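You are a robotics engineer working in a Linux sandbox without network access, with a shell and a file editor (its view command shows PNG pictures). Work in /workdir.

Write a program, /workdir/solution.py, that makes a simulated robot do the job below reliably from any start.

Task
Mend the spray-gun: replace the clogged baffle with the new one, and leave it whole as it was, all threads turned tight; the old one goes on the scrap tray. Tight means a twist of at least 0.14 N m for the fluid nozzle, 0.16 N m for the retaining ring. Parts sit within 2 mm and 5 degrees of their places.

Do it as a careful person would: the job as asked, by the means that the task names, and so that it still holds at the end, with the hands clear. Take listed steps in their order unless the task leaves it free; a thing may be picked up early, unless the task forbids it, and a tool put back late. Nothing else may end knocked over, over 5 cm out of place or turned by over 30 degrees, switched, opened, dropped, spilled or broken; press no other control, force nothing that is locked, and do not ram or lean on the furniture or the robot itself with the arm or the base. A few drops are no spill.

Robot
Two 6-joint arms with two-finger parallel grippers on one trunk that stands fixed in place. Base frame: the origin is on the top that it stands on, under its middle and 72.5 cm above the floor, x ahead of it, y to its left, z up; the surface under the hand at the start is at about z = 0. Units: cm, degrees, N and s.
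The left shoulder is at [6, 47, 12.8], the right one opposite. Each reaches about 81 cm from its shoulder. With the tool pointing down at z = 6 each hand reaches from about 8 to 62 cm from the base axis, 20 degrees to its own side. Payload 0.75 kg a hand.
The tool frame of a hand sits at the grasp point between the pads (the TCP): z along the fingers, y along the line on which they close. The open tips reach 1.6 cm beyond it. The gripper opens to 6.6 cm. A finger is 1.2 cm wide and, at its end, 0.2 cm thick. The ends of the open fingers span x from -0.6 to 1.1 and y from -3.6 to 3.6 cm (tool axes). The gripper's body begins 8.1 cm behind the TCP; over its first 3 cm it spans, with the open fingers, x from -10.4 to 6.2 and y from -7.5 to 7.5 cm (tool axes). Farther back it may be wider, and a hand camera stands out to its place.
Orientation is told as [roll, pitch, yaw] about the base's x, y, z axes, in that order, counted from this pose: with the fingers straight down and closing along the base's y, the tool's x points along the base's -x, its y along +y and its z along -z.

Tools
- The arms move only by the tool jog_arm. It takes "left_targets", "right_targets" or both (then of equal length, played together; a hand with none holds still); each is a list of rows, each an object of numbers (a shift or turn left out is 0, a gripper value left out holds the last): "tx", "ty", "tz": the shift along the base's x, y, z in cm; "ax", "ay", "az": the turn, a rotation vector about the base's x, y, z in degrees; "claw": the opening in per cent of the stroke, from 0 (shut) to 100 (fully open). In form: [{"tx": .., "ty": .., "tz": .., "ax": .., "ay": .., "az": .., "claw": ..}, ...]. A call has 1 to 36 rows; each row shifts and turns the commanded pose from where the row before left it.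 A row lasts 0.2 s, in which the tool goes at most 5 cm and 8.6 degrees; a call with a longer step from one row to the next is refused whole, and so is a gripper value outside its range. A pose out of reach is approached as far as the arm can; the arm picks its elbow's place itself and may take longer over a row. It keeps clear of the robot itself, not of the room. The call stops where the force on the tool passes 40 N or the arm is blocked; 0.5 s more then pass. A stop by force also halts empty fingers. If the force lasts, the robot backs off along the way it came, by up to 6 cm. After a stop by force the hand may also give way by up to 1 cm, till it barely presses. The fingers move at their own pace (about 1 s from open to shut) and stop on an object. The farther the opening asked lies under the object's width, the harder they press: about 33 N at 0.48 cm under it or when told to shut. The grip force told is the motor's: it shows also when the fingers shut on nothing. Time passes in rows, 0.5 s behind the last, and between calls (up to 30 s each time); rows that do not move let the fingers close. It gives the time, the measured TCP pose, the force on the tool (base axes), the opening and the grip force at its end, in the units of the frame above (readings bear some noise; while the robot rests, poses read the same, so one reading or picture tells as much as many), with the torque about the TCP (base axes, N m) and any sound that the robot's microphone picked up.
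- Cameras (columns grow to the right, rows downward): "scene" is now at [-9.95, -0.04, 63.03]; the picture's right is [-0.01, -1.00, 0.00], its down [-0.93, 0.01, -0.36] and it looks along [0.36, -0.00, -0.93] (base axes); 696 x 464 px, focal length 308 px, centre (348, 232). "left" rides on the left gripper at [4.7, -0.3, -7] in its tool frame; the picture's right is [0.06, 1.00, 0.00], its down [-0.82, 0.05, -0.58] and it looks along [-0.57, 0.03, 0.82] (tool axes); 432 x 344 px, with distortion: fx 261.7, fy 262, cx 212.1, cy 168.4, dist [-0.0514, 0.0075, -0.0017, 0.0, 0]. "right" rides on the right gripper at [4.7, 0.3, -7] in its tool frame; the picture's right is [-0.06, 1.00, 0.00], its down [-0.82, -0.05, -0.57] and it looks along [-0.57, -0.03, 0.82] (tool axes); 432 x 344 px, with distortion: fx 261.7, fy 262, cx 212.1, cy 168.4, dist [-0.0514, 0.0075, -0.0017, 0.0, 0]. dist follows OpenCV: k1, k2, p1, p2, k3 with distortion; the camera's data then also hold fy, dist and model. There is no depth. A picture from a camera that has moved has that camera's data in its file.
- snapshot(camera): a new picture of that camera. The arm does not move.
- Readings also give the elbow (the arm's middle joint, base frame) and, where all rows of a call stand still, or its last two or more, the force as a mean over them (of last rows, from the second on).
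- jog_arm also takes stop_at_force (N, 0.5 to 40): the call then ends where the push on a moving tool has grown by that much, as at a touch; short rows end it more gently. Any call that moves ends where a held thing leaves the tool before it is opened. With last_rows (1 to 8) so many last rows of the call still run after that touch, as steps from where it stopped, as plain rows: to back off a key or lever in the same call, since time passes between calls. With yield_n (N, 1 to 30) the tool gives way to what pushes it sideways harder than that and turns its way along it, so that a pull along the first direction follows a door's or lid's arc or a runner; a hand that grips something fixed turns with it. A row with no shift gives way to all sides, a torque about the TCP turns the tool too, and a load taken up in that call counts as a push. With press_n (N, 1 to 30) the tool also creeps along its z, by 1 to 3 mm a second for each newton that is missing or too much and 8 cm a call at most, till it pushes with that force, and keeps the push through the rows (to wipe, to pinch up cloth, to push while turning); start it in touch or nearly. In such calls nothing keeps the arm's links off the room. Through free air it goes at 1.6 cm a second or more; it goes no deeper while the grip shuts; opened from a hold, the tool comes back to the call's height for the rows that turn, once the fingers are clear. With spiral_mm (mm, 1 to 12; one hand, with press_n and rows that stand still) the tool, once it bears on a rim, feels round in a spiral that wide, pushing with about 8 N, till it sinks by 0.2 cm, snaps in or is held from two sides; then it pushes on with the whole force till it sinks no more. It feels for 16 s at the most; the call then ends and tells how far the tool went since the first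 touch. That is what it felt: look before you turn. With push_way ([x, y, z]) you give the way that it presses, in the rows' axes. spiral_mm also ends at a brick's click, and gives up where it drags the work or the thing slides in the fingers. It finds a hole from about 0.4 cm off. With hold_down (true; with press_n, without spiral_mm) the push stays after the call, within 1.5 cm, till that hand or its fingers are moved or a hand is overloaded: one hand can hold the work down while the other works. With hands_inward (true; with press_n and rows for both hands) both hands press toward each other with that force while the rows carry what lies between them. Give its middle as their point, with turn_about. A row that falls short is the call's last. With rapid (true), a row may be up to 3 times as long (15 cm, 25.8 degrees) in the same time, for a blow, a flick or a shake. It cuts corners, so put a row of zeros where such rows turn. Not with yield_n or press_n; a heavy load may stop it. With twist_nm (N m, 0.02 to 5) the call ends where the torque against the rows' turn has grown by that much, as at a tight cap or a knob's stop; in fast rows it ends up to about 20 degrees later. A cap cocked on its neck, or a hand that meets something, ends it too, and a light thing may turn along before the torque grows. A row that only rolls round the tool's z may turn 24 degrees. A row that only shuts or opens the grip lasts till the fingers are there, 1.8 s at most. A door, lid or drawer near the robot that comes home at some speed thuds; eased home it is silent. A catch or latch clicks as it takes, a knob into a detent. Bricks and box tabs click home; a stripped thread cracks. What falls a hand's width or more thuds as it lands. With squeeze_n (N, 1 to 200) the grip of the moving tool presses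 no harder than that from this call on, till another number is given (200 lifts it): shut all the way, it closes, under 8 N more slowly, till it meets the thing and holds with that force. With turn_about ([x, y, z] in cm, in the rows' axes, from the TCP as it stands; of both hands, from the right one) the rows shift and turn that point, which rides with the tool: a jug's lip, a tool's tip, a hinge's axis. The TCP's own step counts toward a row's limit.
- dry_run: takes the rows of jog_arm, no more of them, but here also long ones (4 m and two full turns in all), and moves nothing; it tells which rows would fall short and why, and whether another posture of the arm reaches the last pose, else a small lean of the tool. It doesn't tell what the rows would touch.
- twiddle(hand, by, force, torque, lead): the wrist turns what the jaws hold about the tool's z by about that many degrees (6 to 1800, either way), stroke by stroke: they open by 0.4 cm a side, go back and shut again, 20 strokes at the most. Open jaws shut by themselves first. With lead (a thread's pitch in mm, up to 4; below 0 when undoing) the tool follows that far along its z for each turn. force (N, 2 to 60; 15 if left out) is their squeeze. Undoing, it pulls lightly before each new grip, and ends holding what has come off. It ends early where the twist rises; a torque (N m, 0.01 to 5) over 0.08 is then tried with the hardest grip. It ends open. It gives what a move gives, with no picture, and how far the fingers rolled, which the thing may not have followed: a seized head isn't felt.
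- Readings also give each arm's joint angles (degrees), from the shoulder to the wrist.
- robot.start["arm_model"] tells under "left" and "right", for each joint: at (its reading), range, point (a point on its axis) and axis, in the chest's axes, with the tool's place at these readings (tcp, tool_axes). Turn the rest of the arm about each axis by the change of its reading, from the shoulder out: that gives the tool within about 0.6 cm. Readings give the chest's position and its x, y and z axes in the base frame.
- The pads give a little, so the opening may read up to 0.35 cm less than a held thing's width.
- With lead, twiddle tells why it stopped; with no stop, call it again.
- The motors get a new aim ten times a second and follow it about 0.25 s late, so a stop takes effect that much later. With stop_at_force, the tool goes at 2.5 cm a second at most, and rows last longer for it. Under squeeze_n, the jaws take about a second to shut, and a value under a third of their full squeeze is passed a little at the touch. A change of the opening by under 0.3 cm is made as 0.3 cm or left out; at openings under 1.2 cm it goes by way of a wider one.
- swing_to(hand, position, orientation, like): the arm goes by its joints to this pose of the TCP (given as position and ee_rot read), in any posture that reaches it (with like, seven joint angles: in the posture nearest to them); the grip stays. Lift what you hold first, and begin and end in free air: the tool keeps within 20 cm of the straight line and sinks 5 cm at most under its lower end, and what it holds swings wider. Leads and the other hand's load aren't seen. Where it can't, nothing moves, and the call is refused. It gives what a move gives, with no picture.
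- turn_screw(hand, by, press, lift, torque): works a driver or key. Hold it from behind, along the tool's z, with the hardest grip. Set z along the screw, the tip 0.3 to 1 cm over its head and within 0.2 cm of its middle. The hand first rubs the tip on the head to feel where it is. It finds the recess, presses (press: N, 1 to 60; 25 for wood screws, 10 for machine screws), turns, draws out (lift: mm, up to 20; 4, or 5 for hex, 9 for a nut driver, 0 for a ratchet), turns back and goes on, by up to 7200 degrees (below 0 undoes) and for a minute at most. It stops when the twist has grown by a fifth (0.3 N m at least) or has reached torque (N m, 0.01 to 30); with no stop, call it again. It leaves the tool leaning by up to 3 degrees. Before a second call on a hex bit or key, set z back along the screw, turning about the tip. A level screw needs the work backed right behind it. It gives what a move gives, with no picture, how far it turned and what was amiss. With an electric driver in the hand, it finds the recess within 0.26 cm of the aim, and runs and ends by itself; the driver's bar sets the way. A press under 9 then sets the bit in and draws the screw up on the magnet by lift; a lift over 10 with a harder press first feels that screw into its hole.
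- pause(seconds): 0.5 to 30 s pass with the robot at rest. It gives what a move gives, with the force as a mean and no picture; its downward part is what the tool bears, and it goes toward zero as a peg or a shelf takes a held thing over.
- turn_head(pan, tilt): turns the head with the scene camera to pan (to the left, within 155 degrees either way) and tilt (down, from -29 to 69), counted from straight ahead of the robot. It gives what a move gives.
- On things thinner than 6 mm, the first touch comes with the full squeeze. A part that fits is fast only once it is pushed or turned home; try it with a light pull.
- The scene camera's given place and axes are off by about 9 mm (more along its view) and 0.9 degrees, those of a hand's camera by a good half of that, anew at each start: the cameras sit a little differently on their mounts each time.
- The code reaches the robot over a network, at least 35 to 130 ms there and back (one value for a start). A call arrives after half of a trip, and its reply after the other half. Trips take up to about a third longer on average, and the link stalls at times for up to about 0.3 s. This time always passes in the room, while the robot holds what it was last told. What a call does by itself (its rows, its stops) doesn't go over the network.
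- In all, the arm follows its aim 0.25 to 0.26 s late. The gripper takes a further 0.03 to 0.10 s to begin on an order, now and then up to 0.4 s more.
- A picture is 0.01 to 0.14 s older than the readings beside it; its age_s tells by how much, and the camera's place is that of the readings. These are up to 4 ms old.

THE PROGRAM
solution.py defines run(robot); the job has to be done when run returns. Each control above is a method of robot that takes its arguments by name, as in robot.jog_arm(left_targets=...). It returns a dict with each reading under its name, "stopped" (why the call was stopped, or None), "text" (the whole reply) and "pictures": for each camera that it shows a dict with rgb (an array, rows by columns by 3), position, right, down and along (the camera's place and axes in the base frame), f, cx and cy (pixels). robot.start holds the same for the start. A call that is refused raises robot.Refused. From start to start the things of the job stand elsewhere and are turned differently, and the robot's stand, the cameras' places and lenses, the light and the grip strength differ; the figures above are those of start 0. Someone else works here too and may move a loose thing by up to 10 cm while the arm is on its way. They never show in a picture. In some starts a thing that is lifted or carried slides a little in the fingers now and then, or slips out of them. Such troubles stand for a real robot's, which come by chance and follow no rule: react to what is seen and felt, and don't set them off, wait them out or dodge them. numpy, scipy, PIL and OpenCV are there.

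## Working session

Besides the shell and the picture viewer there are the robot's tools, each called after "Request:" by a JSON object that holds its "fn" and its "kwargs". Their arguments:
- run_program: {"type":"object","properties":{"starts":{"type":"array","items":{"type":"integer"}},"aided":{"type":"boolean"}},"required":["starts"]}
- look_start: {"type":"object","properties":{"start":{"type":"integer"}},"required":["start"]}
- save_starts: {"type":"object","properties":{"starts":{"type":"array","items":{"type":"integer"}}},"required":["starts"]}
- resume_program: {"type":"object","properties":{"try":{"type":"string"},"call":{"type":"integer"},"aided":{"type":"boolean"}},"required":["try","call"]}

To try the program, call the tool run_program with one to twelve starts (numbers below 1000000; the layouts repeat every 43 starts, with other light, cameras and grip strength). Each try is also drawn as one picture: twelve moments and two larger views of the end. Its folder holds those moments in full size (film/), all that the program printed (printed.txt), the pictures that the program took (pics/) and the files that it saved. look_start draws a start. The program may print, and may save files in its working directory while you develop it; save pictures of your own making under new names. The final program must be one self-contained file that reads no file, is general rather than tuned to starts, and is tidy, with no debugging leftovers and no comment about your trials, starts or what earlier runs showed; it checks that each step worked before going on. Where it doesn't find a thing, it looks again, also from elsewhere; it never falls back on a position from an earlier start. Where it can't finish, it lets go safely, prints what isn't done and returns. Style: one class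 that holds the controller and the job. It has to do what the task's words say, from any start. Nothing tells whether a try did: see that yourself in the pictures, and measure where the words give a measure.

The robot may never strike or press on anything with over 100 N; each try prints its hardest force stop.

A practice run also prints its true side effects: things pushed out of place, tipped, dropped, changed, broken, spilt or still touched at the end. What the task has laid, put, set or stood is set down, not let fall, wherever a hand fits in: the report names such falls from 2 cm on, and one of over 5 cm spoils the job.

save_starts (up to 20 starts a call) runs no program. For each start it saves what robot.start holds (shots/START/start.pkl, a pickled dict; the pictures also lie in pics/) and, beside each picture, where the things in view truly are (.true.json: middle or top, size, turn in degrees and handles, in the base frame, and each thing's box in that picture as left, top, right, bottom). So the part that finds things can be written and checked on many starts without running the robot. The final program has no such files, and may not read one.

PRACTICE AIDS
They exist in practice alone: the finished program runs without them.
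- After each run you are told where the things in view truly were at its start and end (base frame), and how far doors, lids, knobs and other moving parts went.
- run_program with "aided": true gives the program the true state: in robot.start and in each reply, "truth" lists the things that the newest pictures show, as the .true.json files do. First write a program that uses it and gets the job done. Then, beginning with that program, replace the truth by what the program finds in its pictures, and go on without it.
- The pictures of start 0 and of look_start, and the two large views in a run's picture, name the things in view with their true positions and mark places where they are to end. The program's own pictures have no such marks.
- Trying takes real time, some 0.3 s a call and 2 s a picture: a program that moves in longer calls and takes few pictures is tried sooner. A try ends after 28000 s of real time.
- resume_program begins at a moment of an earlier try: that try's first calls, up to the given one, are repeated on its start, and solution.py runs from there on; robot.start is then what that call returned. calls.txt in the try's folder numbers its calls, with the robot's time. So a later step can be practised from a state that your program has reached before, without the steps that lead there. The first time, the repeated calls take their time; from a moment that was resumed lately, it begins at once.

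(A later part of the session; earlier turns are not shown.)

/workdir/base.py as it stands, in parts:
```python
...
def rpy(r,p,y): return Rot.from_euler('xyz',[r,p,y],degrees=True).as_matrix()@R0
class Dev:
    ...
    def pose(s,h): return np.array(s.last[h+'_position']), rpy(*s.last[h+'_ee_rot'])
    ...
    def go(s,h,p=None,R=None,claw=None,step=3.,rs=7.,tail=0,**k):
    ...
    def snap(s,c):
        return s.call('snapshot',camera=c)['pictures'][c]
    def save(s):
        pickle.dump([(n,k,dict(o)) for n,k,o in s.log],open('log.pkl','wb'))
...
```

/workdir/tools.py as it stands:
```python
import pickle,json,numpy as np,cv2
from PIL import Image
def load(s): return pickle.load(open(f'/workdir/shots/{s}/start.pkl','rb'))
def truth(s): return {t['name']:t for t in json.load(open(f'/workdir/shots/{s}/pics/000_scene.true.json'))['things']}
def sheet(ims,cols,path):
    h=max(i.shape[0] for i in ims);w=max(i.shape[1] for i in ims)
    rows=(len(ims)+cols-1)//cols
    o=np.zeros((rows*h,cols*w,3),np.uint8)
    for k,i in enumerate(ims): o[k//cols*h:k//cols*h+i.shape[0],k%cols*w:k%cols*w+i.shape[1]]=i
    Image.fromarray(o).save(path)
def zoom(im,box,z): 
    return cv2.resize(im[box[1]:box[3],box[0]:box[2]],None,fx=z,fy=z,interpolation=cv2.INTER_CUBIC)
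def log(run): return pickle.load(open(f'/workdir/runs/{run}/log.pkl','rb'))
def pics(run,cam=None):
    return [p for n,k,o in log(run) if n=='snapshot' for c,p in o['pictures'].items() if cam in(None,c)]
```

Request:
{"fn": "resume_program", "kwargs": {"try": "005_start0", "call": 16, "aided": true}}

```text
start 0: the program ran to its end; ended at 224 s after 61 calls; force stops 0; side effects: gun seal is still touched; picture: runs/006_start0/film.png
truly, at the start (base frame, cm): new baffle middle [7.1, 25.7, 0.6], turned 157.0 degrees; air cap middle [12.0, 9.0, 15.3], turned -90.0 degrees; retaining ring middle [12.0, 9.0, 12.7], turned -90.0 degrees; scrap tray middle [20.8, -19.5, 1.4], turned -122.0 degrees; leaflet middle [38.8, 17.1, 13.3], turned -84.0 degrees
truly, at the end (base frame, cm): new baffle middle [7.1, 25.7, 0.6], turned 157.0 degrees; seal ring middle [12.0, 9.0, 13.4], turned -90.0 degrees; air cap middle [20.0, 23.8, 1.5], turned -89.0 degrees; fluid nozzle middle [12.0, 9.0, 14.8], turned -90.0 degrees; retaining ring middle [19.9, 32.9, 1.9], turned -12.0 degrees; clogged baffle middle [12.0, 9.0, 12.4], turned -90.0 degrees; scrap tray middle [20.8, -19.5, 1.4], turned -122.0 degrees; leaflet middle [38.8, 17.1, 13.3], turned -84.0 degrees
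.0, 9.0, 12.4] [3.4, 3.4, 1.2] -90.0 0 [11.8, 13.0]
39 lift t 204.8 p [12.24, 8.9, 17.86] cmd [12.2  9.  19. ] r [-0.4, 1.6, -90.0] F [0.5, 0.4, -4.0] T [-0.16, 0.04, 0.0] gap 3.36 33.1 q [80.6, 6.8, 0.0, 91.0, 0.2, 83.9, -9.4] None
      new baffle [7.1, 25.7, 0.6] [3.4, 3.4, 1.2] 157.0 0 [0.0, 1.2]
      seal ring [12.0, 9.0, 13.4] [3.1, 3.1, 0.8] -90.0 0 [13.0, 13.8]
      air cap [12.1, 8.9, 17.8] [3.5, 3.5, 3.0] -89.0 1 [16.2, 19.3]
      fluid nozzle [12.0, 9.0, 14.8] [2.2, 2.2, 2.1] -90.0 0 [13.8, 15.9]
      retaining ring [19.9, 32.9, 1.9] [4.8, 4.8, 3.8] -12.0 0 [0.0, 3.9]
      clogged baffle [12.0, 9.0, 12.4] [3.4, 3.4, 1.2] -90.0 0 [11.8, 13.0]
41 lift t 206.6 p [12.27, 8.78, 20.79] cmd [12.2  9.  22. ] r [-0.4, 1.5, -90.0] F [-0.5, -0.2, -4.5] T [-0.24, -0.01, 0.0] gap 3.36 33.0 q [80.6, 6.5, 0.0, 85.7, 0.2, 89.4, -9.4] None
      new baffle [7.1, 25.7, 0.6] [3.4, 3.4, 1.2] 157.0 0 [0.0, 1.2]
      seal ring [12.0, 9.0, 13.4] [3.1, 3.1, 0.8] -90.0 0 [13.0, 13.8]
      air cap [12.1, 8.8, 20.7] [3.5, 3.5, 3.0] -89.0 1 [19.2, 22.2]
      fluid nozzle [12.0, 9.0, 14.8] [2.2, 2.2, 2.1] -90.0 0 [13.8, 15.9]
      retaining ring [19.9, 32.9, 1.9] [4.8, 4.8, 3.8] -12.0 0 [0.0, 3.9]
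      clogged baffle [12.0, 9.0, 12.4] [3.4, 3.4, 1.2] -90.0 0 [11.8, 13.0]
46 down t 213.3 p [20.11, 23.91, 1.93] cmd [20.  24.   1.2] r [-0.5, 1.2, -90.2] F [0.6, -1.1, 2.4] T [0.18, 0.14, 0.03] gap 3.36 32.8 q [58.7, 0.1, 0.0, 134.1, -0.3, 47.2, -31.3] None
      new baffle [7.1, 25.7, 0.6] [3.4, 3.4, 1.2] 157.0 0 [0.0, 1.2]
      air cap [20.0, 23.8, 1.7] [3.5, 3.5, 3.0] -89.0 0 [0.2, 3.2]
      retaining ring [19.9, 32.9, 1.9] [4.8, 4.8, 3.8] -12.0 0 [0.0, 3.9]
      new baffle [7.1, 25.7, 0.6] [3.4, 3.4, 1.2] 157.0 0 [0.0, 1.2]
      air cap [20.0, 23.8, 1.5] [3.5, 3.5, 3.0] -89.0 0 [0.0, 3.0]
      retaining ring [19.9, 32.9, 1.9] [4.8, 4.8, 3.8] -12.0 0 [0.0, 3.9]
60  t 224.2 p [12.19, 9.0, 14.84] cmd [12.04  9.09 15.21] r [-0.1, 0.7, -90.0] F [0.8, -6.1, 2.1] T [0.14, 0.23, 0.01] gap 2.98 33.4 q [80.8, 7.1, 0.0, 96.4, 0.0, 77.2, -9.3] None
      new baffle [7.1, 25.7, 0.6] [3.4, 3.4, 1.2] 157.0 0 [0.0, 1.2]
      seal ring [12.0, 9.0, 13.4] [3.1, 3.1, 0.8] -90.0 0 [13.0, 13.8]
      air cap [20.0, 23.8, 1.5] [3.5, 3.5, 3.0] -89.0 0 [0.0, 3.0]
      fluid nozzle [12.0, 9.0, 14.8] [2.2, 2.2, 2.1] -90.0 0 [13.8, 15.9]
      retaining ring [19.9, 32.9, 1.9] [4.8, 4.8, 3.8] -12.0 0 [0.0, 3.9]
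      clogged baffle [12.0, 9.0, 12.4] [3.4, 3.4, 1.2] -90.0 0 [11.8, 13.0]
```

```bash
cd /workdir; grep -E "^[0-9]" runs/006_start0/printed.txt | cut -c1-160; python3 -c "
from tools import *
P=pics('006_start0','left');print(len(P))
sheet([P[i]['rgb'][::-1,::-1] for i in (3,5,7,8,9,11,14,16,17,18,19,20)],4,'tmp/a.png')
"
```

```text
7  t 176.9 p [12.14, 8.97, 12.63] cmd [12.05  9.08 13.31] r [-0.2, 0.4, -90.3] F [0.3, -4.7, 0.0] T [-0.01, -0.04, -0.05] gap 4.54 33.0 q [80.8, 8.1, 0.0, 99.6,
8 lift t 178.1 p [12.22, 9.13, 13.34] cmd [12.2  9.  14.5] r [-0.4, 1.1, -90.4] F [-0.1, -0.2, -5.4] T [-0.15, -0.03, 0.02] gap 4.54 33.0 q [80.6, 7.8, 0.0, 98.
10 lift t 179.1 p [12.24, 9.08, 14.35] cmd [12.2  9.  15.5] r [-0.4, 1.1, -90.4] F [-0.3, -0.6, -3.7] T [-0.14, -0.07, -0.01] gap 4.54 32.4 q [80.6, 7.4, 0.0, 9
12 lift t 180.4 p [12.23, 9.03, 15.82] cmd [12.2  9.  17. ] r [-0.4, 1.1, -90.4] F [1.1, -0.6, -4.7] T [-0.17, -0.05, 0.01] gap 4.54 32.5 q [80.6, 6.9, 0.0, 94.
14 lift t 181.8 p [12.25, 8.98, 17.88] cmd [12.2  9.  19. ] r [-0.4, 1.1, -90.4] F [-0.1, 0.2, -3.8] T [-0.13, -0.08, -0.01] gap 4.54 32.9 q [80.6, 6.4, 0.0, 91
16 lift t 183.7 p [12.25, 8.77, 20.82] cmd [12.2  9.  22. ] r [-0.4, 1.1, -90.4] F [0.2, -0.1, -4.0] T [-0.15, 0.0, -0.02] gap 4.54 32.9 q [80.6, 6.3, 0.0, 86.0
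21 down t 190.6 p [20.15, 32.87, 1.67] cmd [20.  33.   0.9] r [-0.3, 1.1, -90.3] F [0.6, 0.3, 2.9] T [0.12, 0.13, 0.0] gap 4.54 32.6 q [45.6, -11.8, 0.0, 148.3,
35  t 202.1 p [12.28, 8.99, 15.38] cmd [12.22  9.1  15.75] r [-0.1, 0.7, -90.0] F [0.9, -3.9, -0.2] T [-0.02, -0.05, 0.03] gap 3.36 33.1 q [80.6, 6.9, 0.0, 95.7
37 lift t 203.6 p [12.21, 9.02, 16.44] cmd [12.2  9.  17.5] r [-0.4, 1.4, -90.0] F [-1.4, -0.7, -3.9] T [-0.17, 0.03, 0.0] gap 3.36 33.5 q [80.6, 6.8, 0.0, 93.7
39 lift t 204.8 p [12.24, 8.9, 17.86] cmd [12.2  9.  19. ] r [-0.4, 1.6, -90.0] F [0.5, 0.4, -4.0] T [-0.16, 0.04, 0.0] gap 3.36 33.1 q [80.6, 6.8, 0.0, 91.0, 0
41 lift t 206.6 p [12.27, 8.78, 20.79] cmd [12.2  9.  22. ] r [-0.4, 1.5, -90.0] F [-0.5, -0.2, -4.5] T [-0.24, -0.01, 0.0] gap 3.36 33.0 q [80.6, 6.5, 0.0, 85.
46 down t 213.3 p [20.11, 23.91, 1.93] cmd [20.  24.   1.2] r [-0.5, 1.2, -90.2] F [0.6, -1.1, 2.4] T [0.18, 0.14, 0.03] gap 3.36 32.8 q [58.7, 0.1, 0.0, 134.1,
60  t 224.2 p [12.19, 9.0, 14.84] cmd [12.04  9.09 15.21] r [-0.1, 0.7, -90.0] F [0.8, -6.1, 2.1] T [0.14, 0.23, 0.01] gap 2.98 33.4 q [80.8, 7.1, 0.0, 96.4, 0.
21
```

View /workdir/tmp/a.png

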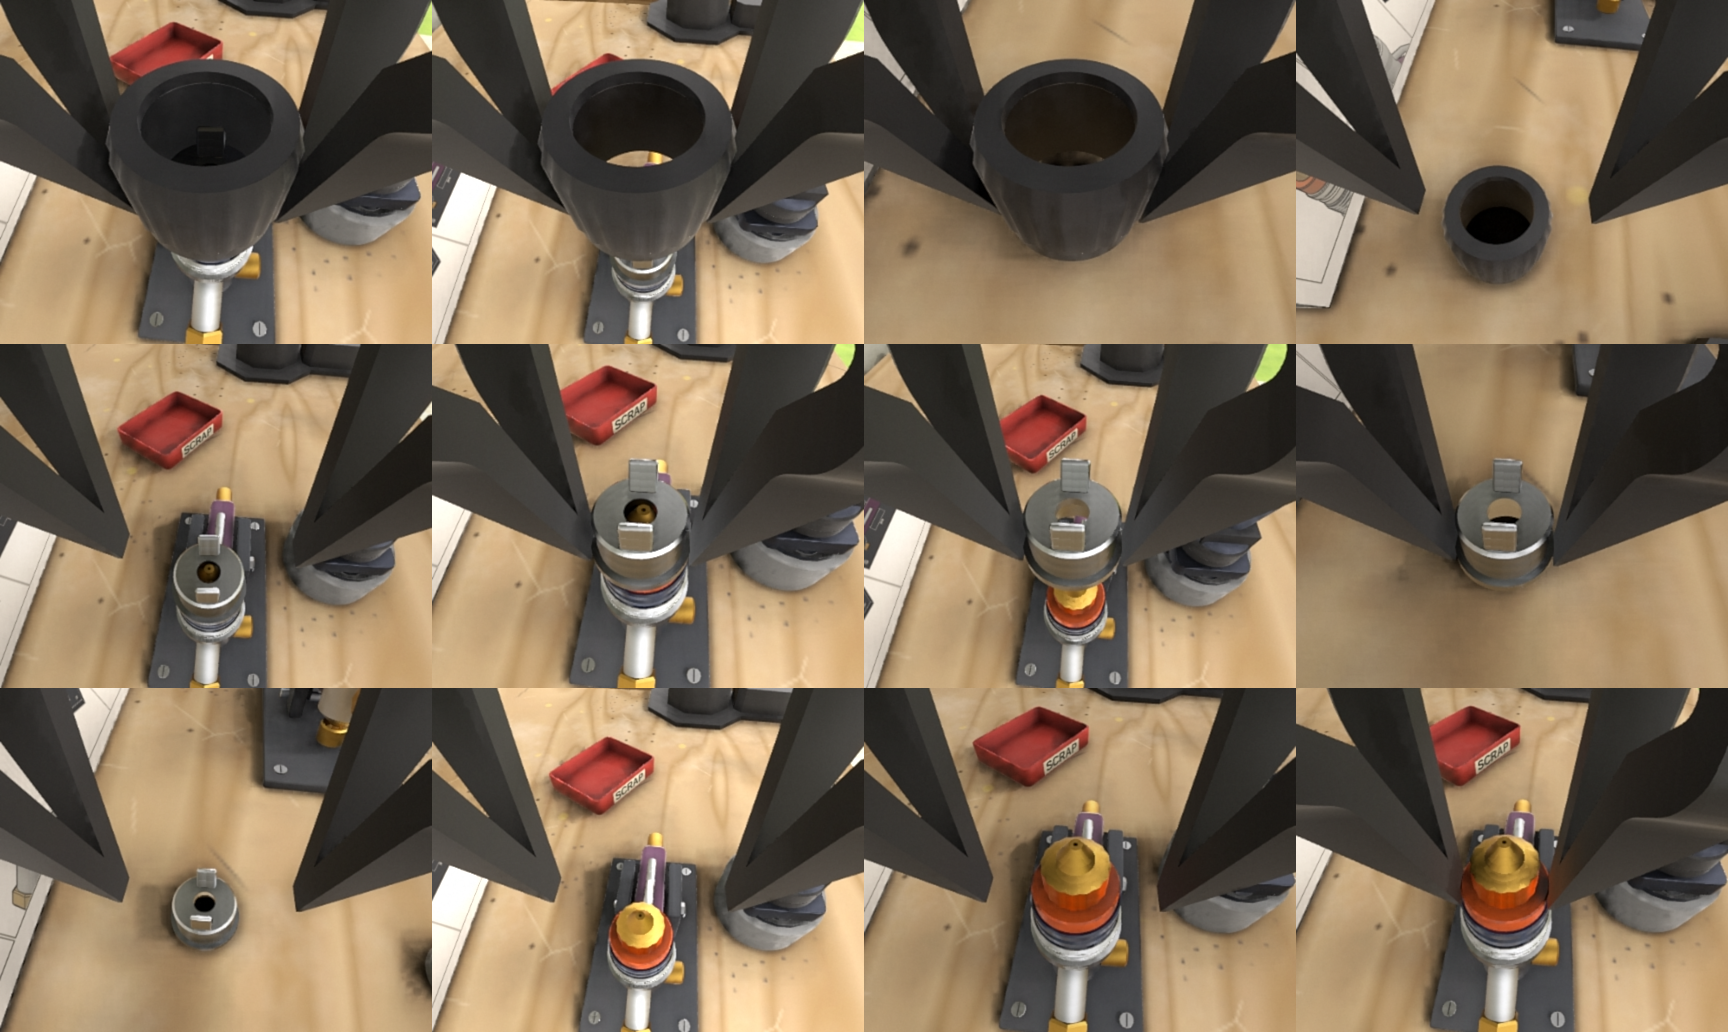

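```bash
cd /workdir; cat >> base.py <<'E'
class Kin:
    def __init__(s,m,chest):
        k=[0,1,3,4,5,6]; s.k=k
        s.at=np.array(m['at'])[k]; s.pt=np.array(m['point'])[k]+chest; s.ax=np.array(m['axis'])[k]
        s.ax/=np.linalg.norm(s.ax,axis=1)[:,None]
        s.p0=np.array(m['tcp'])+chest; U,_,V=np.linalg.svd(np.array(m['tool_axes']).T); s.R0=U@V
    def fk(s,q):
        R=np.eye(3); t=np.zeros(3); A=[];P=[]
        for a,p,d in zip(s.ax,s.pt,np.radians(q-s.at)):
            A.append(R@a);P.append(R@p+t)
            M=cv2.Rodrigues(a*d)[0]; t=t+R@(p-M@p); R=R@M
        p=R@s.p0+t; A=np.array(A);P=np.array(P)
        J=np.r_[np.cross(A,p-P).T*np.pi/180,A.T]
        return p,R@s.R0,J
    def ik(s,p,R,q):
        q=np.array(q,float)
        for i in range(30):
            a,B,J=s.fk(q); e=np.r_[p-a,np.degrees(cv2.Rodrigues(R@B.T)[0].ravel())]
            dq=np.linalg.solve(J,e); q+=dq/max(1,np.abs(dq).max()/20)
            if np.abs(dq).max()<1e-4: break
        return q
E
cat > e1.py <<'E'
def run(robot):
    d=Dev(robot); h='left'
    K=Kin(robot.start['arm_model'][h],np.array(robot.start['chest position']))
    g=[t['centre'] for t in robot.start['truth'] if t['name']=='air cap'][0]
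    G=np.array([g[0],g[1],0]); rng=np.random.default_rng(1)
    rec=[]
    def mv(p,R,snap=False,**k):
        o=d.go(h,p,R,**k)
        pic=d.snap(h) if snap else None
        rec.append((d.cmd[h],{a:b for a,b in o.items() if a.startswith(('left','time'))},pic))
    try:
        d.go('right',[28,-40,33])
        mv(G+[6,8,30],rpy(0,0,-45))
        mv(G+[0,4,22],rpy(0,0,-90),True)
        q0=K.ik(*d.cmd[h],K.at)
        for j in range(6):
            for a in (2.5,0,-2.5,0):
                q=q0.copy(); q[j]+=a*(1 if j<3 else 2); p,R,_=K.fk(q); mv(p,R,a==0,tail=1)
        for i in range(3): mv(p,R,tail=8)
        for p,y,pi in [((0,0,20),-90,0),((0,0,19),-45,0),((0,0,19),0,0),((0,0,19),45,0),((0,0,19),85,0),((0,-5,21),85,0),((-4,0,24),0,0),((-4,4,21),-45,0),((0,7,17),-90,0),((0,7,22),-90,15),((0,4,26),-90,10)]:
            if p[2]<20 and p[1]>3: mv(G+[p[0],p[1],22],rpy(0,pi,y))
            mv(G+p,rpy(0,pi,y),True)
        d.snap('scene')
    finally: pickle.dump((robot.start,rec),open('rec.pkl','wb')); d.save()
E
cat base.py e1.py > solution.py
```

```text
(no output)
```

Request:
{"fn": "run_program", "kwargs": {"starts": [0,1,4,12], "aided": true}}

```text
start 0: the program ran to its end; ended at 58 s after 67 calls; force stops 0; side effects: none; picture: runs/007_start0/film.png
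truly, at the start (base frame, cm): new baffle middle [7.1, 25.7, 0.6], turned 157.0 degrees; air cap middle [12.0, 9.0, 15.3], turned -90.0 degrees; retaining ring middle [12.0, 9.0, 12.7], turned -90.0 degrees; scrap tray middle [20.8, -19.5, 1.4], turned -122.0 degrees; leaflet middle [38.8, 17.1, 13.3], turned -84.0 degrees
truly, at the end (base frame, cm): new baffle middle [7.1, 25.7, 0.6], turned 157.0 degrees; air cap middle [12.0, 9.0, 15.3], turned -90.0 degrees; fluid nozzle middle [12.0, 9.0, 14.8], turned -90.0 degrees; retaining ring middle [12.0, 9.0, 12.7], turned -90.0 degrees; scrap tray middle [20.8, -19.5, 1.4], turned -122.0 degrees; leaflet middle [38.8, 17.1, 13.3], turned -84.0 degrees

start 1: the program ran to its end; ended at 62 s after 67 calls; force stops 0; side effects: none; picture: runs/007_start1/film.png
truly, at the start (base frame, cm): new baffle middle [21.4, -4.4, 0.6], turned -42.0 degrees; air cap middle [12.0, 4.0, 15.3], turned -90.0 degrees; retaining ring middle [12.0, 4.0, 12.7], turned -90.0 degrees; scrap tray middle [4.2, -21.0, 1.4], turned -138.0 degrees; leaflet middle [40.6, -0.7, 13.3], turned -85.0 degrees
truly, at the end (base frame, cm): new baffle middle [21.4, -4.4, 0.6], turned -42.0 degrees; air cap middle [12.0, 4.0, 15.3], turned -90.0 degrees; fluid nozzle middle [12.0, 4.0, 14.8], turned -90.0 degrees; retaining ring middle [12.0, 4.0, 12.7], turned -90.0 degrees; scrap tray middle [4.2, -21.0, 1.4], turned -138.0 degrees; leaflet middle [40.6, -0.7, 13.3], turned -85.0 degrees

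start 4: the program ran to its end; ended at 56 s after 67 calls; force stops 0; side effects: none; picture: runs/007_start4/film.png
truly, at the start (base frame, cm): new baffle middle [15.2, 19.6, 0.6], turned 141.0 degrees; air cap middle [22.0, 9.0, 15.3], turned -90.0 degrees; retaining ring middle [22.0, 9.0, 12.7], turned -90.0 degrees; scrap tray middle [23.4, -20.7, 1.4], turned -59.0 degrees; leaflet middle [51.1, -2.6, 13.3], turned -102.0 degrees
truly, at the end (base frame, cm): new baffle middle [15.2, 19.6, 0.6], turned 141.0 degrees; air cap middle [22.0, 9.0, 15.3], turned -90.0 degrees; fluid nozzle middle [22.0, 9.0, 14.8], turned -90.0 degrees; retaining ring middle [22.0, 9.0, 12.7], turned -90.0 degrees; scrap tray middle [23.4, -20.7, 1.4], turned -59.0 degrees; leaflet middle [51.1, -2.6, 13.3], turned -102.0 degrees

start 12: the program ran to its end; ended at 58 s after 67 calls; force stops 0; side effects: none; picture: runs/007_start12/film.png
truly, at the start (base frame, cm): new baffle middle [30.0, 23.5, 0.6], turned 52.0 degrees; air cap middle [27.0, 9.0, 15.3], turned -90.0 degrees; fluid nozzle middle [27.0, 9.0, 14.8], turned -90.0 degrees; retaining ring middle [27.0, 9.0, 12.7], turned -90.0 degrees; scrap tray middle [32.1, -15.6, 1.4], turned -40.0 degrees; leaflet middle [62.0, 15.2, 13.3], turned -93.0 degrees
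truly, at the end (base frame, cm): new baffle middle [30.0, 23.5, 0.6], turned 52.0 degrees; air cap middle [27.0, 9.0, 15.3], turned -90.0 degrees; fluid nozzle middle [27.0, 9.0, 14.8], turned -90.0 degrees; retaining ring middle [27.0, 9.0, 12.7], turned -90.0 degrees; scrap tray middle [32.1, -15.6, 1.4], turned -40.0 degrees; leaflet middle [62.0, 15.2, 13.3], turned -93.0 degrees
```

```bash
cd /workdir; cat > an1.py <<'E'
from base import *
from tools import *
import sys
np.set_printoptions(precision=2,suppress=True,linewidth=200)
for s in (0,12):
    st,rec=pickle.load(open(f'runs/007_start{s}/rec.pkl','rb'))
    K=Kin(st['arm_model']['left'],np.array(st['chest position']))
    print('start',s, st['arm_model']['left']['point'])
    for i,(cmd,o,pic) in enumerate(rec):
        qr=np.array(o['left_joint angles'])[K.k]
        p,R=np.array(o['left_position']),rpy(*o['left_ee_rot'])
        qm=K.ik(p,R,qr); qc=K.ik(*cmd,qr)
        J=K.fk(qm)[2].copy(); J[:3]*=180/np.pi/100
        tau=J.T@np.r_[o['left_ft_force'],o['left_torque']]
        if s==0 or i<14: print(i,'qc-qm',qc-qm,'tau',tau,'qm-qr',np.abs(qm-qr).max().round(2))
E
python3 an1.py; python3 -c "
from tools import *
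sheet([pics(f'007_start{s}','left')[i]['rgb'][::-1,::-1] for s in (0,1,4,12) for i in (0,15,18)],4,'tmp/a.png')
sheet([pics(f'007_start{s}','left')[i]['rgb'][::-1,::-1] for i in (13,15,18) for s in (0,1,4,12)],4,'tmp/a.png')"
```

```text
start 0 [[6.0, 47.0, -4.8], [6.0, 47.0, 0.0], [6.0, 47.0, 0.0], [8.31, 45.96, 30.48], [25.76, 38.09, 36.28], [34.49, 34.16, 39.18], [34.41, 34.19, 28.7]]
0 qc-qm [ 0.14  0.34 -0.1  -0.04 -0.33 -0.37] tau [-0.06  0.28  2.02 -0.07  1.38 -0.03] qm-qr 0.12
1 qc-qm [ 0.23  0.73  0.2  -0.23 -0.15 -0.26] tau [-0.19 -0.88 -0.72 -0.11  0.17  0.01] qm-qr 0.04
2 qc-qm [ 0.25  0.39 -0.05 -0.38  0.1  -0.04] tau [-0.37 -0.76 -1.24 -0.22 -0.24  0.01] qm-qr 0.09
3 qc-qm [-0.11  0.34 -0.01 -0.37  0.01  0.2 ] tau [0.1  0.09 0.38 0.07 0.19 0.01] qm-qr 0.05
4 qc-qm [-0.03  0.38 -0.08 -0.37  0.04  0.29] tau [ 0.02 -0.29 -0.13 -0.02  0.08  0.02] qm-qr 0.07
5 qc-qm [ 0.26  0.38 -0.09 -0.46  0.04  0.18] tau [-0.26 -0.31  0.28 -0.18  0.35 -0.  ] qm-qr 0.07
6 qc-qm [ 0.23  0.63 -0.02 -0.45 -0.12  0.14] tau [-0.32 -0.17  0.76 -0.22  0.51  0.02] qm-qr 0.08
7 qc-qm [ 0.09 -1.3  -0.11 -0.44 -0.09  0.1 ] tau [-0.    1.    0.35  0.03 -0.52 -0.04] qm-qr 0.09
8 qc-qm [ 0.05 -1.28  0.03 -0.59 -0.24  0.07] tau [-0.27  0.76  0.18 -0.1  -0.42  0.02] qm-qr 0.07
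9 qc-qm [-0.06  0.31  0.04 -0.53 -0.24 -0.05] tau [-0.23  0.45  1.52 -0.1   0.61 -0.  ] qm-qr 0.04
10 qc-qm [-0.06  0.37  0.15 -0.54 -0.15  0.06] tau [ 0.2  -0.53 -1.05  0.08 -0.23  0.02] qm-qr 0.12
11 qc-qm [-0.01  0.35 -0.59 -0.54 -0.15  0.1 ] tau [-0.11  0.27  1.55 -0.02  0.9   0.05] qm-qr 0.09
12 qc-qm [ 0.01  0.22 -0.21 -0.52 -0.17  0.11] tau [0.06 0.49 1.96 0.08 1.07 0.01] qm-qr 0.08
13 qc-qm [ 0.07  0.19  0.33 -0.37 -0.18  0.18] tau [-0.09 -0.67 -1.29  0.01 -0.37  0.03] qm-qr 0.07
14 qc-qm [ 0.04  0.05  0.39 -0.31 -0.26  0.15] tau [-0.21 -0.19  1.07 -0.27  0.71  0.  ] qm-qr 0.1
15 qc-qm [ 0.12  0.07  0.42 -0.63 -0.39  0.14] tau [ 0.13 -0.06  1.03  0.14  0.69  0.03] qm-qr 0.05
16 qc-qm [ 0.14  0.11  0.32 -0.76 -0.28  0.14] tau [-0.15 -0.22  0.26 -0.03  0.31  0.  ] qm-qr 0.15
17 qc-qm [ 0.13  0.09  0.37 -0.21 -0.4   0.24] tau [ 0.04 -0.03  0.89 -0.05  0.62 -0.02] qm-qr 0.1
18 qc-qm [ 0.11  0.04  0.39 -0.36 -0.17  0.26] tau [ 0.06 -0.23  0.4  -0.08  0.23 -0.04] qm-qr 0.08
19 qc-qm [ 0.11  0.05  0.36 -0.56 -0.71  0.22] tau [ 0.08 -0.11 -0.03 -0.02  0.21  0.02] qm-qr 0.13
20 qc-qm [ 0.11  0.04  0.35 -0.48 -0.5   0.23] tau [ 0.09  0.01 -0.16  0.12  0.05 -0.  ] qm-qr 0.12
21 qc-qm [-0.05  0.04  0.35 -0.46 -0.07  0.07] tau [-0.05  0.15  0.49  0.02  0.09  0.01] qm-qr 0.12
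22 qc-qm [-0.06  0.02  0.38 -0.43 -0.13  0.15] tau [ 0.05 -0.4  -0.37  0.03 -0.01 -0.01] qm-qr 0.09
23 qc-qm [-0.05  0.01  0.36 -0.45 -0.15 -0.34] tau [ 0.27 -0.02  0.1   0.15  0.01  0.02] qm-qr 0.09
24 qc-qm [-0.04  0.    0.34 -0.46 -0.15 -0.02] tau [ 0.09 -0.55 -0.9   0.09 -0.29  0.03] qm-qr 0.09
25 qc-qm [-0.06 -0.02  0.33 -0.43 -0.18  0.46] tau [-0.24 -0.26 -0.43 -0.16 -0.24 -0.04] qm-qr 0.06
26 qc-qm [-0.09  0.    0.26 -0.43 -0.14  0.23] tau [ 0.3   0.1  -0.    0.19 -0.18 -0.  ] qm-qr 0.12
27 qc-qm [-0.09 -0.02  0.26 -0.41 -0.2   0.22] tau [ 0.23  0.1   0.02  0.15 -0.16  0.03] qm-qr 0.13
28 qc-qm [-0.04 -0.08  0.29 -0.49 -0.29  0.28] tau [ 0.03 -0.07 -0.16  0.01 -0.16 -0.01] qm-qr 0.1
29 qc-qm [ 0.15  0.62 -1.14 -0.43  0.05  0.18] tau [ 0.02  0.42  2.37 -0.07  1.6  -0.06] qm-qr 0.08
30 qc-qm [-0.29  0.58  0.04  0.28 -0.08 -0.32] tau [-0.1  -0.69 -0.71  0.01 -0.06 -0.02] qm-qr 0.09
31 qc-qm [-0.47  0.22 -0.22  0.76 -0.28 -0.15] tau [0.1  0.62 2.33 0.06 1.19 0.  ] qm-qr 0.12
32 qc-qm [-0.49 -0.11  0.29  0.8  -1.12  0.13] tau [ 0.26 -0.29  0.45  0.07  0.62 -0.05] qm-qr 0.08
33 qc-qm [-0.52 -0.61  0.85  0.61 -1.84 -0.07] tau [ 0.13  0.52  2.14  0.01  1.08 -0.04] qm-qr 0.13
34 qc-qm [-0.26 -0.82  1.05  0.57 -1.84 -0.23] tau [-0.08  1.05  2.4  -0.05  1.23  0.  ] qm-qr 0.06
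35 qc-qm [-0.47 -1.96  1.03  0.95 -0.44 -1.04] tau [-0.34 -0.27 -1.93 -0.19 -1.43  0.04] qm-qr 0.09
36 qc-qm [-0.68 -1.53  0.62  0.55 -0.27 -1.02] tau [ 0.06 -0.21 -2.36 -0.01 -1.33  0.01] qm-qr 0.11
37 qc-qm [-0.35 -1.18  0.45 -0.2   0.18 -0.34] tau [ 0.25 -0.06 -2.    0.12 -1.44 -0.03] qm-qr 0.06
38 qc-qm [-0.17  0.12  0.75 -0.32 -0.83 -0.  ] tau [ 0.13 -0.49 -1.1   0.01 -0.29  0.  ] qm-qr 0.07
39 qc-qm [-0.01  0.83 -1.01 -0.61  0.68 -0.13] tau [ 0.06  0.29  2.02  0.17  1.   -0.04] qm-qr 0.12
40 qc-qm [ 0.14  0.44 -0.79 -0.41  0.29 -0.09] tau [-0.12  0.17  1.59 -0.09  0.84  0.04] qm-qr 0.06
start 12 [[6.0, 47.0, -4.8], [6.0, 47.0, 0.0], [6.0, 47.0, 0.0], [11.49, 40.6, 29.4], [23.82, 26.22, 35.83], [29.98, 19.03, 39.05], [29.89, 19.13, 28.57]]
0 qc-qm [ 0.23  0.25  0.06 -0.66 -0.78 -0.28] tau [-0.17  1.41  2.8  -0.1   1.53  0.03] qm-qr 0.04
1 qc-qm [ 0.75 -1.58  1.19 -1.   -1.41  0.32] tau [ 0.   -0.2  -2.19  0.02 -1.41 -0.01] qm-qr 0.08
2 qc-qm [ 0.89 -1.54  0.85 -1.02 -1.24  0.46] tau [-0.18 -0.49 -2.41 -0.02 -1.41  0.01] qm-qr 0.11
3 qc-qm [ 0.35 -1.41  0.38 -0.88 -0.94  0.63] tau [ 0.02 -0.25 -2.43  0.09 -1.53  0.  ] qm-qr 0.07
4 qc-qm [ 0.17 -1.33  0.27 -0.8  -0.86  0.55] tau [ 0.29 -0.09 -1.35  0.2  -1.01 -0.  ] qm-qr 0.05
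5 qc-qm [ 0.72 -1.36  0.31 -0.92 -1.06  0.49] tau [-0.33  0.98  0.61 -0.24 -0.23  0.02] qm-qr 0.05
6 qc-qm [ 0.55  0.77  0.15 -0.99 -0.81  0.32] tau [-0.79 -1.17 -1.14 -0.38 -0.09  0.01] qm-qr 0.04
7 qc-qm [ 0.48 -1.36  0.16 -1.   -0.96  0.45] tau [-0.01  0.32 -1.18 -0.01 -1.19  0.01] qm-qr 0.04
8 qc-qm [ 0.37 -1.58  0.17 -0.91 -0.95  0.35] tau [ 0.06  0.29 -0.81  0.04 -0.81 -0.02] qm-qr 0.05
9 qc-qm [ 0.37  0.43  0.18 -1.01 -0.89  0.35] tau [-0.19  0.01  0.7  -0.07  0.48  0.01] qm-qr 0.05
10 qc-qm [ 0.38  0.47  0.05 -1.05 -0.68  0.35] tau [-0.01 -0.73 -1.01 -0.03 -0.39  0.03] qm-qr 0.11
11 qc-qm [ 0.38  0.47 -0.7  -0.97 -0.86  0.36] tau [0.63 0.48 2.23 0.37 1.37 0.03] qm-qr 0.1
12 qc-qm [ 0.39  0.42 -0.55 -1.18 -0.86  0.35] tau [0.01 0.67 2.06 0.03 1.24 0.02] qm-qr 0.06
13 qc-qm [ 0.35  0.42  0.07 -0.98 -0.63  0.34] tau [-0.2  -0.53 -1.17 -0.1  -0.58  0.01] qm-qr 0.08
```

View /workdir/tmp/a.png

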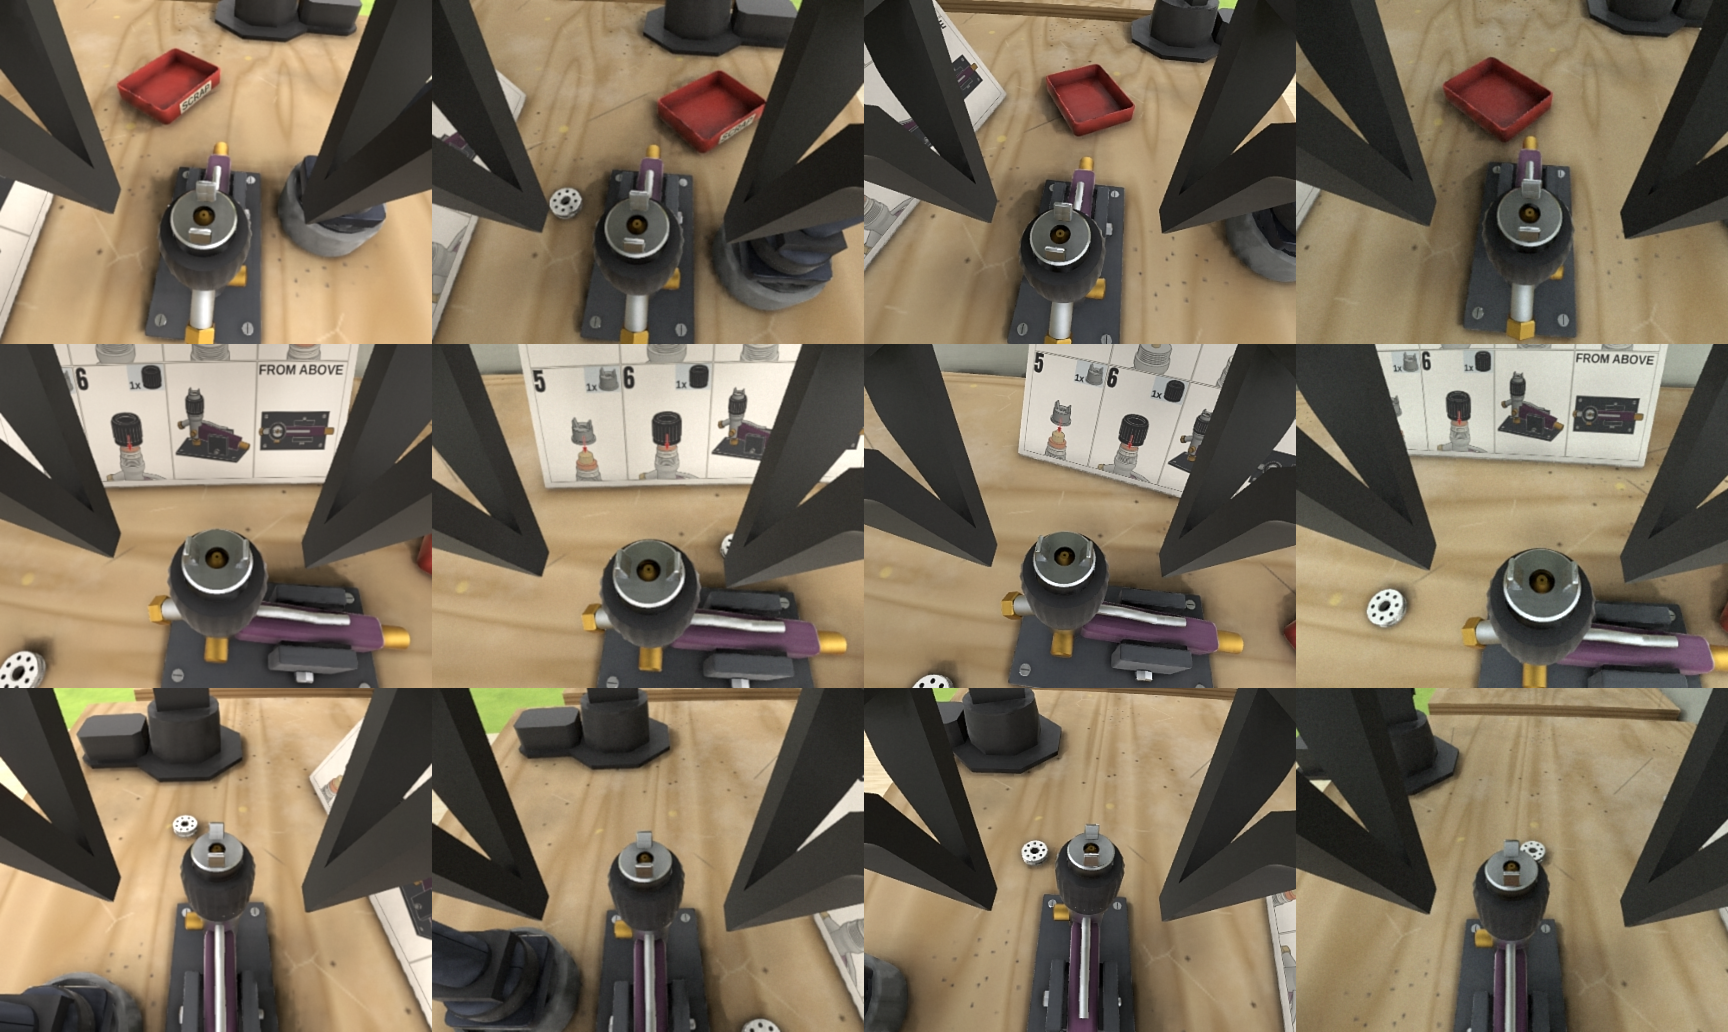

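```bash
cd /workdir; cat > e1.py <<'E'
def run(robot):
    d=Dev(robot); h='left'
    K=Kin(robot.start['arm_model'][h],np.array(robot.start['chest position']))
    g=[t['centre'] for t in robot.start['truth'] if t['name']=='air cap'][0]
    G=np.array([g[0],g[1],0]); rng=np.random.default_rng(1)
    rec=[]; fing=[]
    def mv(p,R,snap=False,**k):
        o=d.go(h,p,R,**k)
        pic=d.snap(h) if snap else None
        rec.append((d.cmd[h],{a:b for a,b in o.items() if a.startswith(('left','time'))},pic))
    try:
        d.go('right',[28,-40,33])
        d.go('right',[26,-36,25],rpy(0,0,90)); d.go('right',[26,-36,12])
        d.go('left',[26,36,32],rpy(0,0,-90)); d.go('left',[20,30,25]); d.go('left',[20,30,12])
        for c in (100,75,50,25,0,50,100):
            for hh in ('left','right'):
                d.go(hh,claw=c); p=d.snap(hh); fing.append((hh,d.last[hh+'_finger_gap'],d.pose(hh),p))
        d.go('left',[20,30,25])
        mv(G+[0,0,22],rpy(0,0,-90))
        q0=K.ik(*d.cmd[h],K.at)
        sc=np.array([.07,.2,.12,.12,.12,.12])
        for a in list(range(1,13))+list(range(11,-7,-1))+list(range(-5,7)):
            p,R,_=K.fk(q0+a*sc); mv(p,R)
        for i in range(4): mv(p,R,tail=10)
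    finally: pickle.dump((robot.start,rec,fing),open('rec.pkl','wb')); d.save()
E
cat base.py e1.py > solution.py
```

```text
(no output)
```

Request:
{"fn": "run_program", "kwargs": {"starts": [0,1,4,12], "aided": true}}

```text
start 0: the program ran to its end; ended at 76 s after 82 calls; force stops 0; side effects: none; picture: runs/008_start0/film.png
truly, at the start (base frame, cm): new baffle middle [7.1, 25.7, 0.6], turned 157.0 degrees; air cap middle [12.0, 9.0, 15.3], turned -90.0 degrees; retaining ring middle [12.0, 9.0, 12.7], turned -90.0 degrees; scrap tray middle [20.8, -19.5, 1.4], turned -122.0 degrees; leaflet middle [38.8, 17.1, 13.3], turned -84.0 degrees
truly, at the end (base frame, cm): new baffle middle [7.1, 25.7, 0.6], turned 157.0 degrees; air cap middle [12.0, 9.0, 15.3], turned -90.0 degrees; retaining ring middle [12.0, 9.0, 12.7], turned -90.0 degrees; scrap tray middle [20.8, -19.5, 1.4], turned -122.0 degrees; leaflet middle [38.8, 17.1, 13.3], turned -84.0 degrees

start 1: the program ran to its end; ended at 80 s after 82 calls; force stops 0; side effects: none; picture: runs/008_start1/film.png
truly, at the start (base frame, cm): new baffle middle [21.4, -4.4, 0.6], turned -42.0 degrees; air cap middle [12.0, 4.0, 15.3], turned -90.0 degrees; retaining ring middle [12.0, 4.0, 12.7], turned -90.0 degrees; scrap tray middle [4.2, -21.0, 1.4], turned -138.0 degrees; leaflet middle [40.6, -0.7, 13.3], turned -85.0 degrees
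truly, at the end (base frame, cm): new baffle middle [21.4, -4.4, 0.6], turned -42.0 degrees; retaining ring middle [12.0, 4.0, 12.7], turned -90.0 degrees; scrap tray middle [4.2, -21.0, 1.4], turned -138.0 degrees; leaflet middle [40.6, -0.7, 13.3], turned -85.0 degrees

start 4: the program ran to its end; ended at 73 s after 82 calls; force stops 0; side effects: none; picture: runs/008_start4/film.png
truly, at the start (base frame, cm): new baffle middle [15.2, 19.6, 0.6], turned 141.0 degrees; air cap middle [22.0, 9.0, 15.3], turned -90.0 degrees; retaining ring middle [22.0, 9.0, 12.7], turned -90.0 degrees; scrap tray middle [23.4, -20.7, 1.4], turned -59.0 degrees; leaflet middle [51.1, -2.6, 13.3], turned -102.0 degrees
truly, at the end (base frame, cm): new baffle middle [15.2, 19.6, 0.6], turned 141.0 degrees; retaining ring middle [22.0, 9.0, 12.7], turned -90.0 degrees; scrap tray middle [23.4, -20.7, 1.4], turned -59.0 degrees; leaflet middle [51.1, -2.6, 13.3], turned -102.0 degrees

start 12: the program ran to its end; ended at 76 s after 82 calls; force stops 0; side effects: none; picture: runs/008_start12/film.png
truly, at the start (base frame, cm): new baffle middle [30.0, 23.5, 0.6], turned 52.0 degrees; air cap middle [27.0, 9.0, 15.3], turned -90.0 degrees; fluid nozzle middle [27.0, 9.0, 14.8], turned -90.0 degrees; retaining ring middle [27.0, 9.0, 12.7], turned -90.0 degrees; scrap tray middle [32.1, -15.6, 1.4], turned -40.0 degrees; leaflet middle [62.0, 15.2, 13.3], turned -93.0 degrees
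truly, at the end (base frame, cm): new baffle middle [30.0, 23.5, 0.6], turned 52.0 degrees; air cap middle [27.0, 9.0, 15.3], turned -90.0 degrees; retaining ring middle [27.0, 9.0, 12.7], turned -90.0 degrees; scrap tray middle [32.1, -15.6, 1.4], turned -40.0 degrees; leaflet middle [62.0, 15.2, 13.3], turned -93.0 degrees
```

```bash
cd /workdir; cat > an1.py <<'E'
from base import *
from tools import *
np.set_printoptions(precision=2,suppress=True,linewidth=200)
out=np.full((900,1500,3),255,np.uint8)
for n,s in enumerate((0,1,4,12)):
    st,rec,fing=pickle.load(open(f'runs/008_start{s}/rec.pkl','rb'))
    K=Kin(st['arm_model']['left'],np.array(st['chest position']))
    QC=[];QM=[]
    for i,(cmd,o,pic) in enumerate(rec):
        qr=np.array(o['left_joint angles'])[K.k]
        p,R=np.array(o['left_position']),rpy(*o['left_ee_rot'])
        QM.append(K.ik(p,R,qr)); QC.append(K.ik(*cmd,qr))
    QC=np.array(QC);QM=np.array(QM)
    for j in range(6):
        x=QC[:,j]-QC[0,j]; y=QM[:,j]-QC[0,j]; sc=110/(np.abs(x).max())
        P=np.c_[j*250+100+x*sc,n*225+140-y*sc].astype(np.int32)
        cv2.line(out,(j*250+30,n*225+210),(j*250+210,n*225+30),(200,200,200))
        cv2.polylines(out,[P],False,(0,0,255))
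        for p in P: cv2.circle(out,tuple(map(int,p)),2,(255,0,0),-1)
    print(s,'up',(QC-QM)[10:13].mean(0),'down',(QC-QM)[28:31].mean(0),'up',(QC-QM)[41:43].mean(0),'rest',(QC-QM)[-1])
Image.fromarray(out).save('tmp/a.png')
st,rec,fing=pickle.load(open(f'runs/008_start0/rec.pkl','rb'))
print([(f[0],f[1]) for f in fing])
sheet([fing[i][3]['rgb'][::-1,::-1] for i in (0,4,8,1,5,9)],3,'tmp/b.png')
E
python3 an1.py
```

```text
0 up [ 0.14  0.84 -0.5  -0.44  0.39  0.16] down [ 0.21 -1.22 -0.88 -0.69  0.02  0.06] up [ 0.3   0.68 -0.2  -0.45  0.24  0.47] rest [ 0.09  0.57 -0.45 -0.35  0.24  0.39]
1 up [ 0.11  0.13 -0.04  0.04  0.36  0.24] down [-0.24 -1.93 -0.24 -0.26 -0.08 -0.28] up [ 0.07  0.15 -0.01 -0.07  0.52  0.2 ] rest [-0.   -0.13 -0.16 -0.06  0.41  0.25]
4 up [ 0.46  0.75 -0.11 -0.89 -0.3   0.51] down [ 0.34 -1.67 -0.38 -1.38 -0.93  0.4 ] up [ 0.56  0.52  0.13 -1.12 -0.45  0.61] rest [ 0.35  0.3  -0.11 -1.06 -0.56  0.36]
12 up [ 0.68  0.48  0.16 -0.88 -0.36  0.72] down [ 0.53 -1.86  0.02 -1.09 -0.91  0.55] up [ 0.55  0.31  0.37 -0.81 -0.48  0.26] rest [ 0.58  0.13  0.13 -0.97 -0.59  0.35]
[('left', 6.6), ('right', 6.6), ('left', 5.0), ('right', 5.0), ('left', 3.3), ('right', 3.3), ('left', 1.6), ('right', 1.6), ('left', 0.0), ('right', 0.0), ('left', 3.3), ('right', 3.3), ('left', 6.6), ('right', 6.6)]
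```

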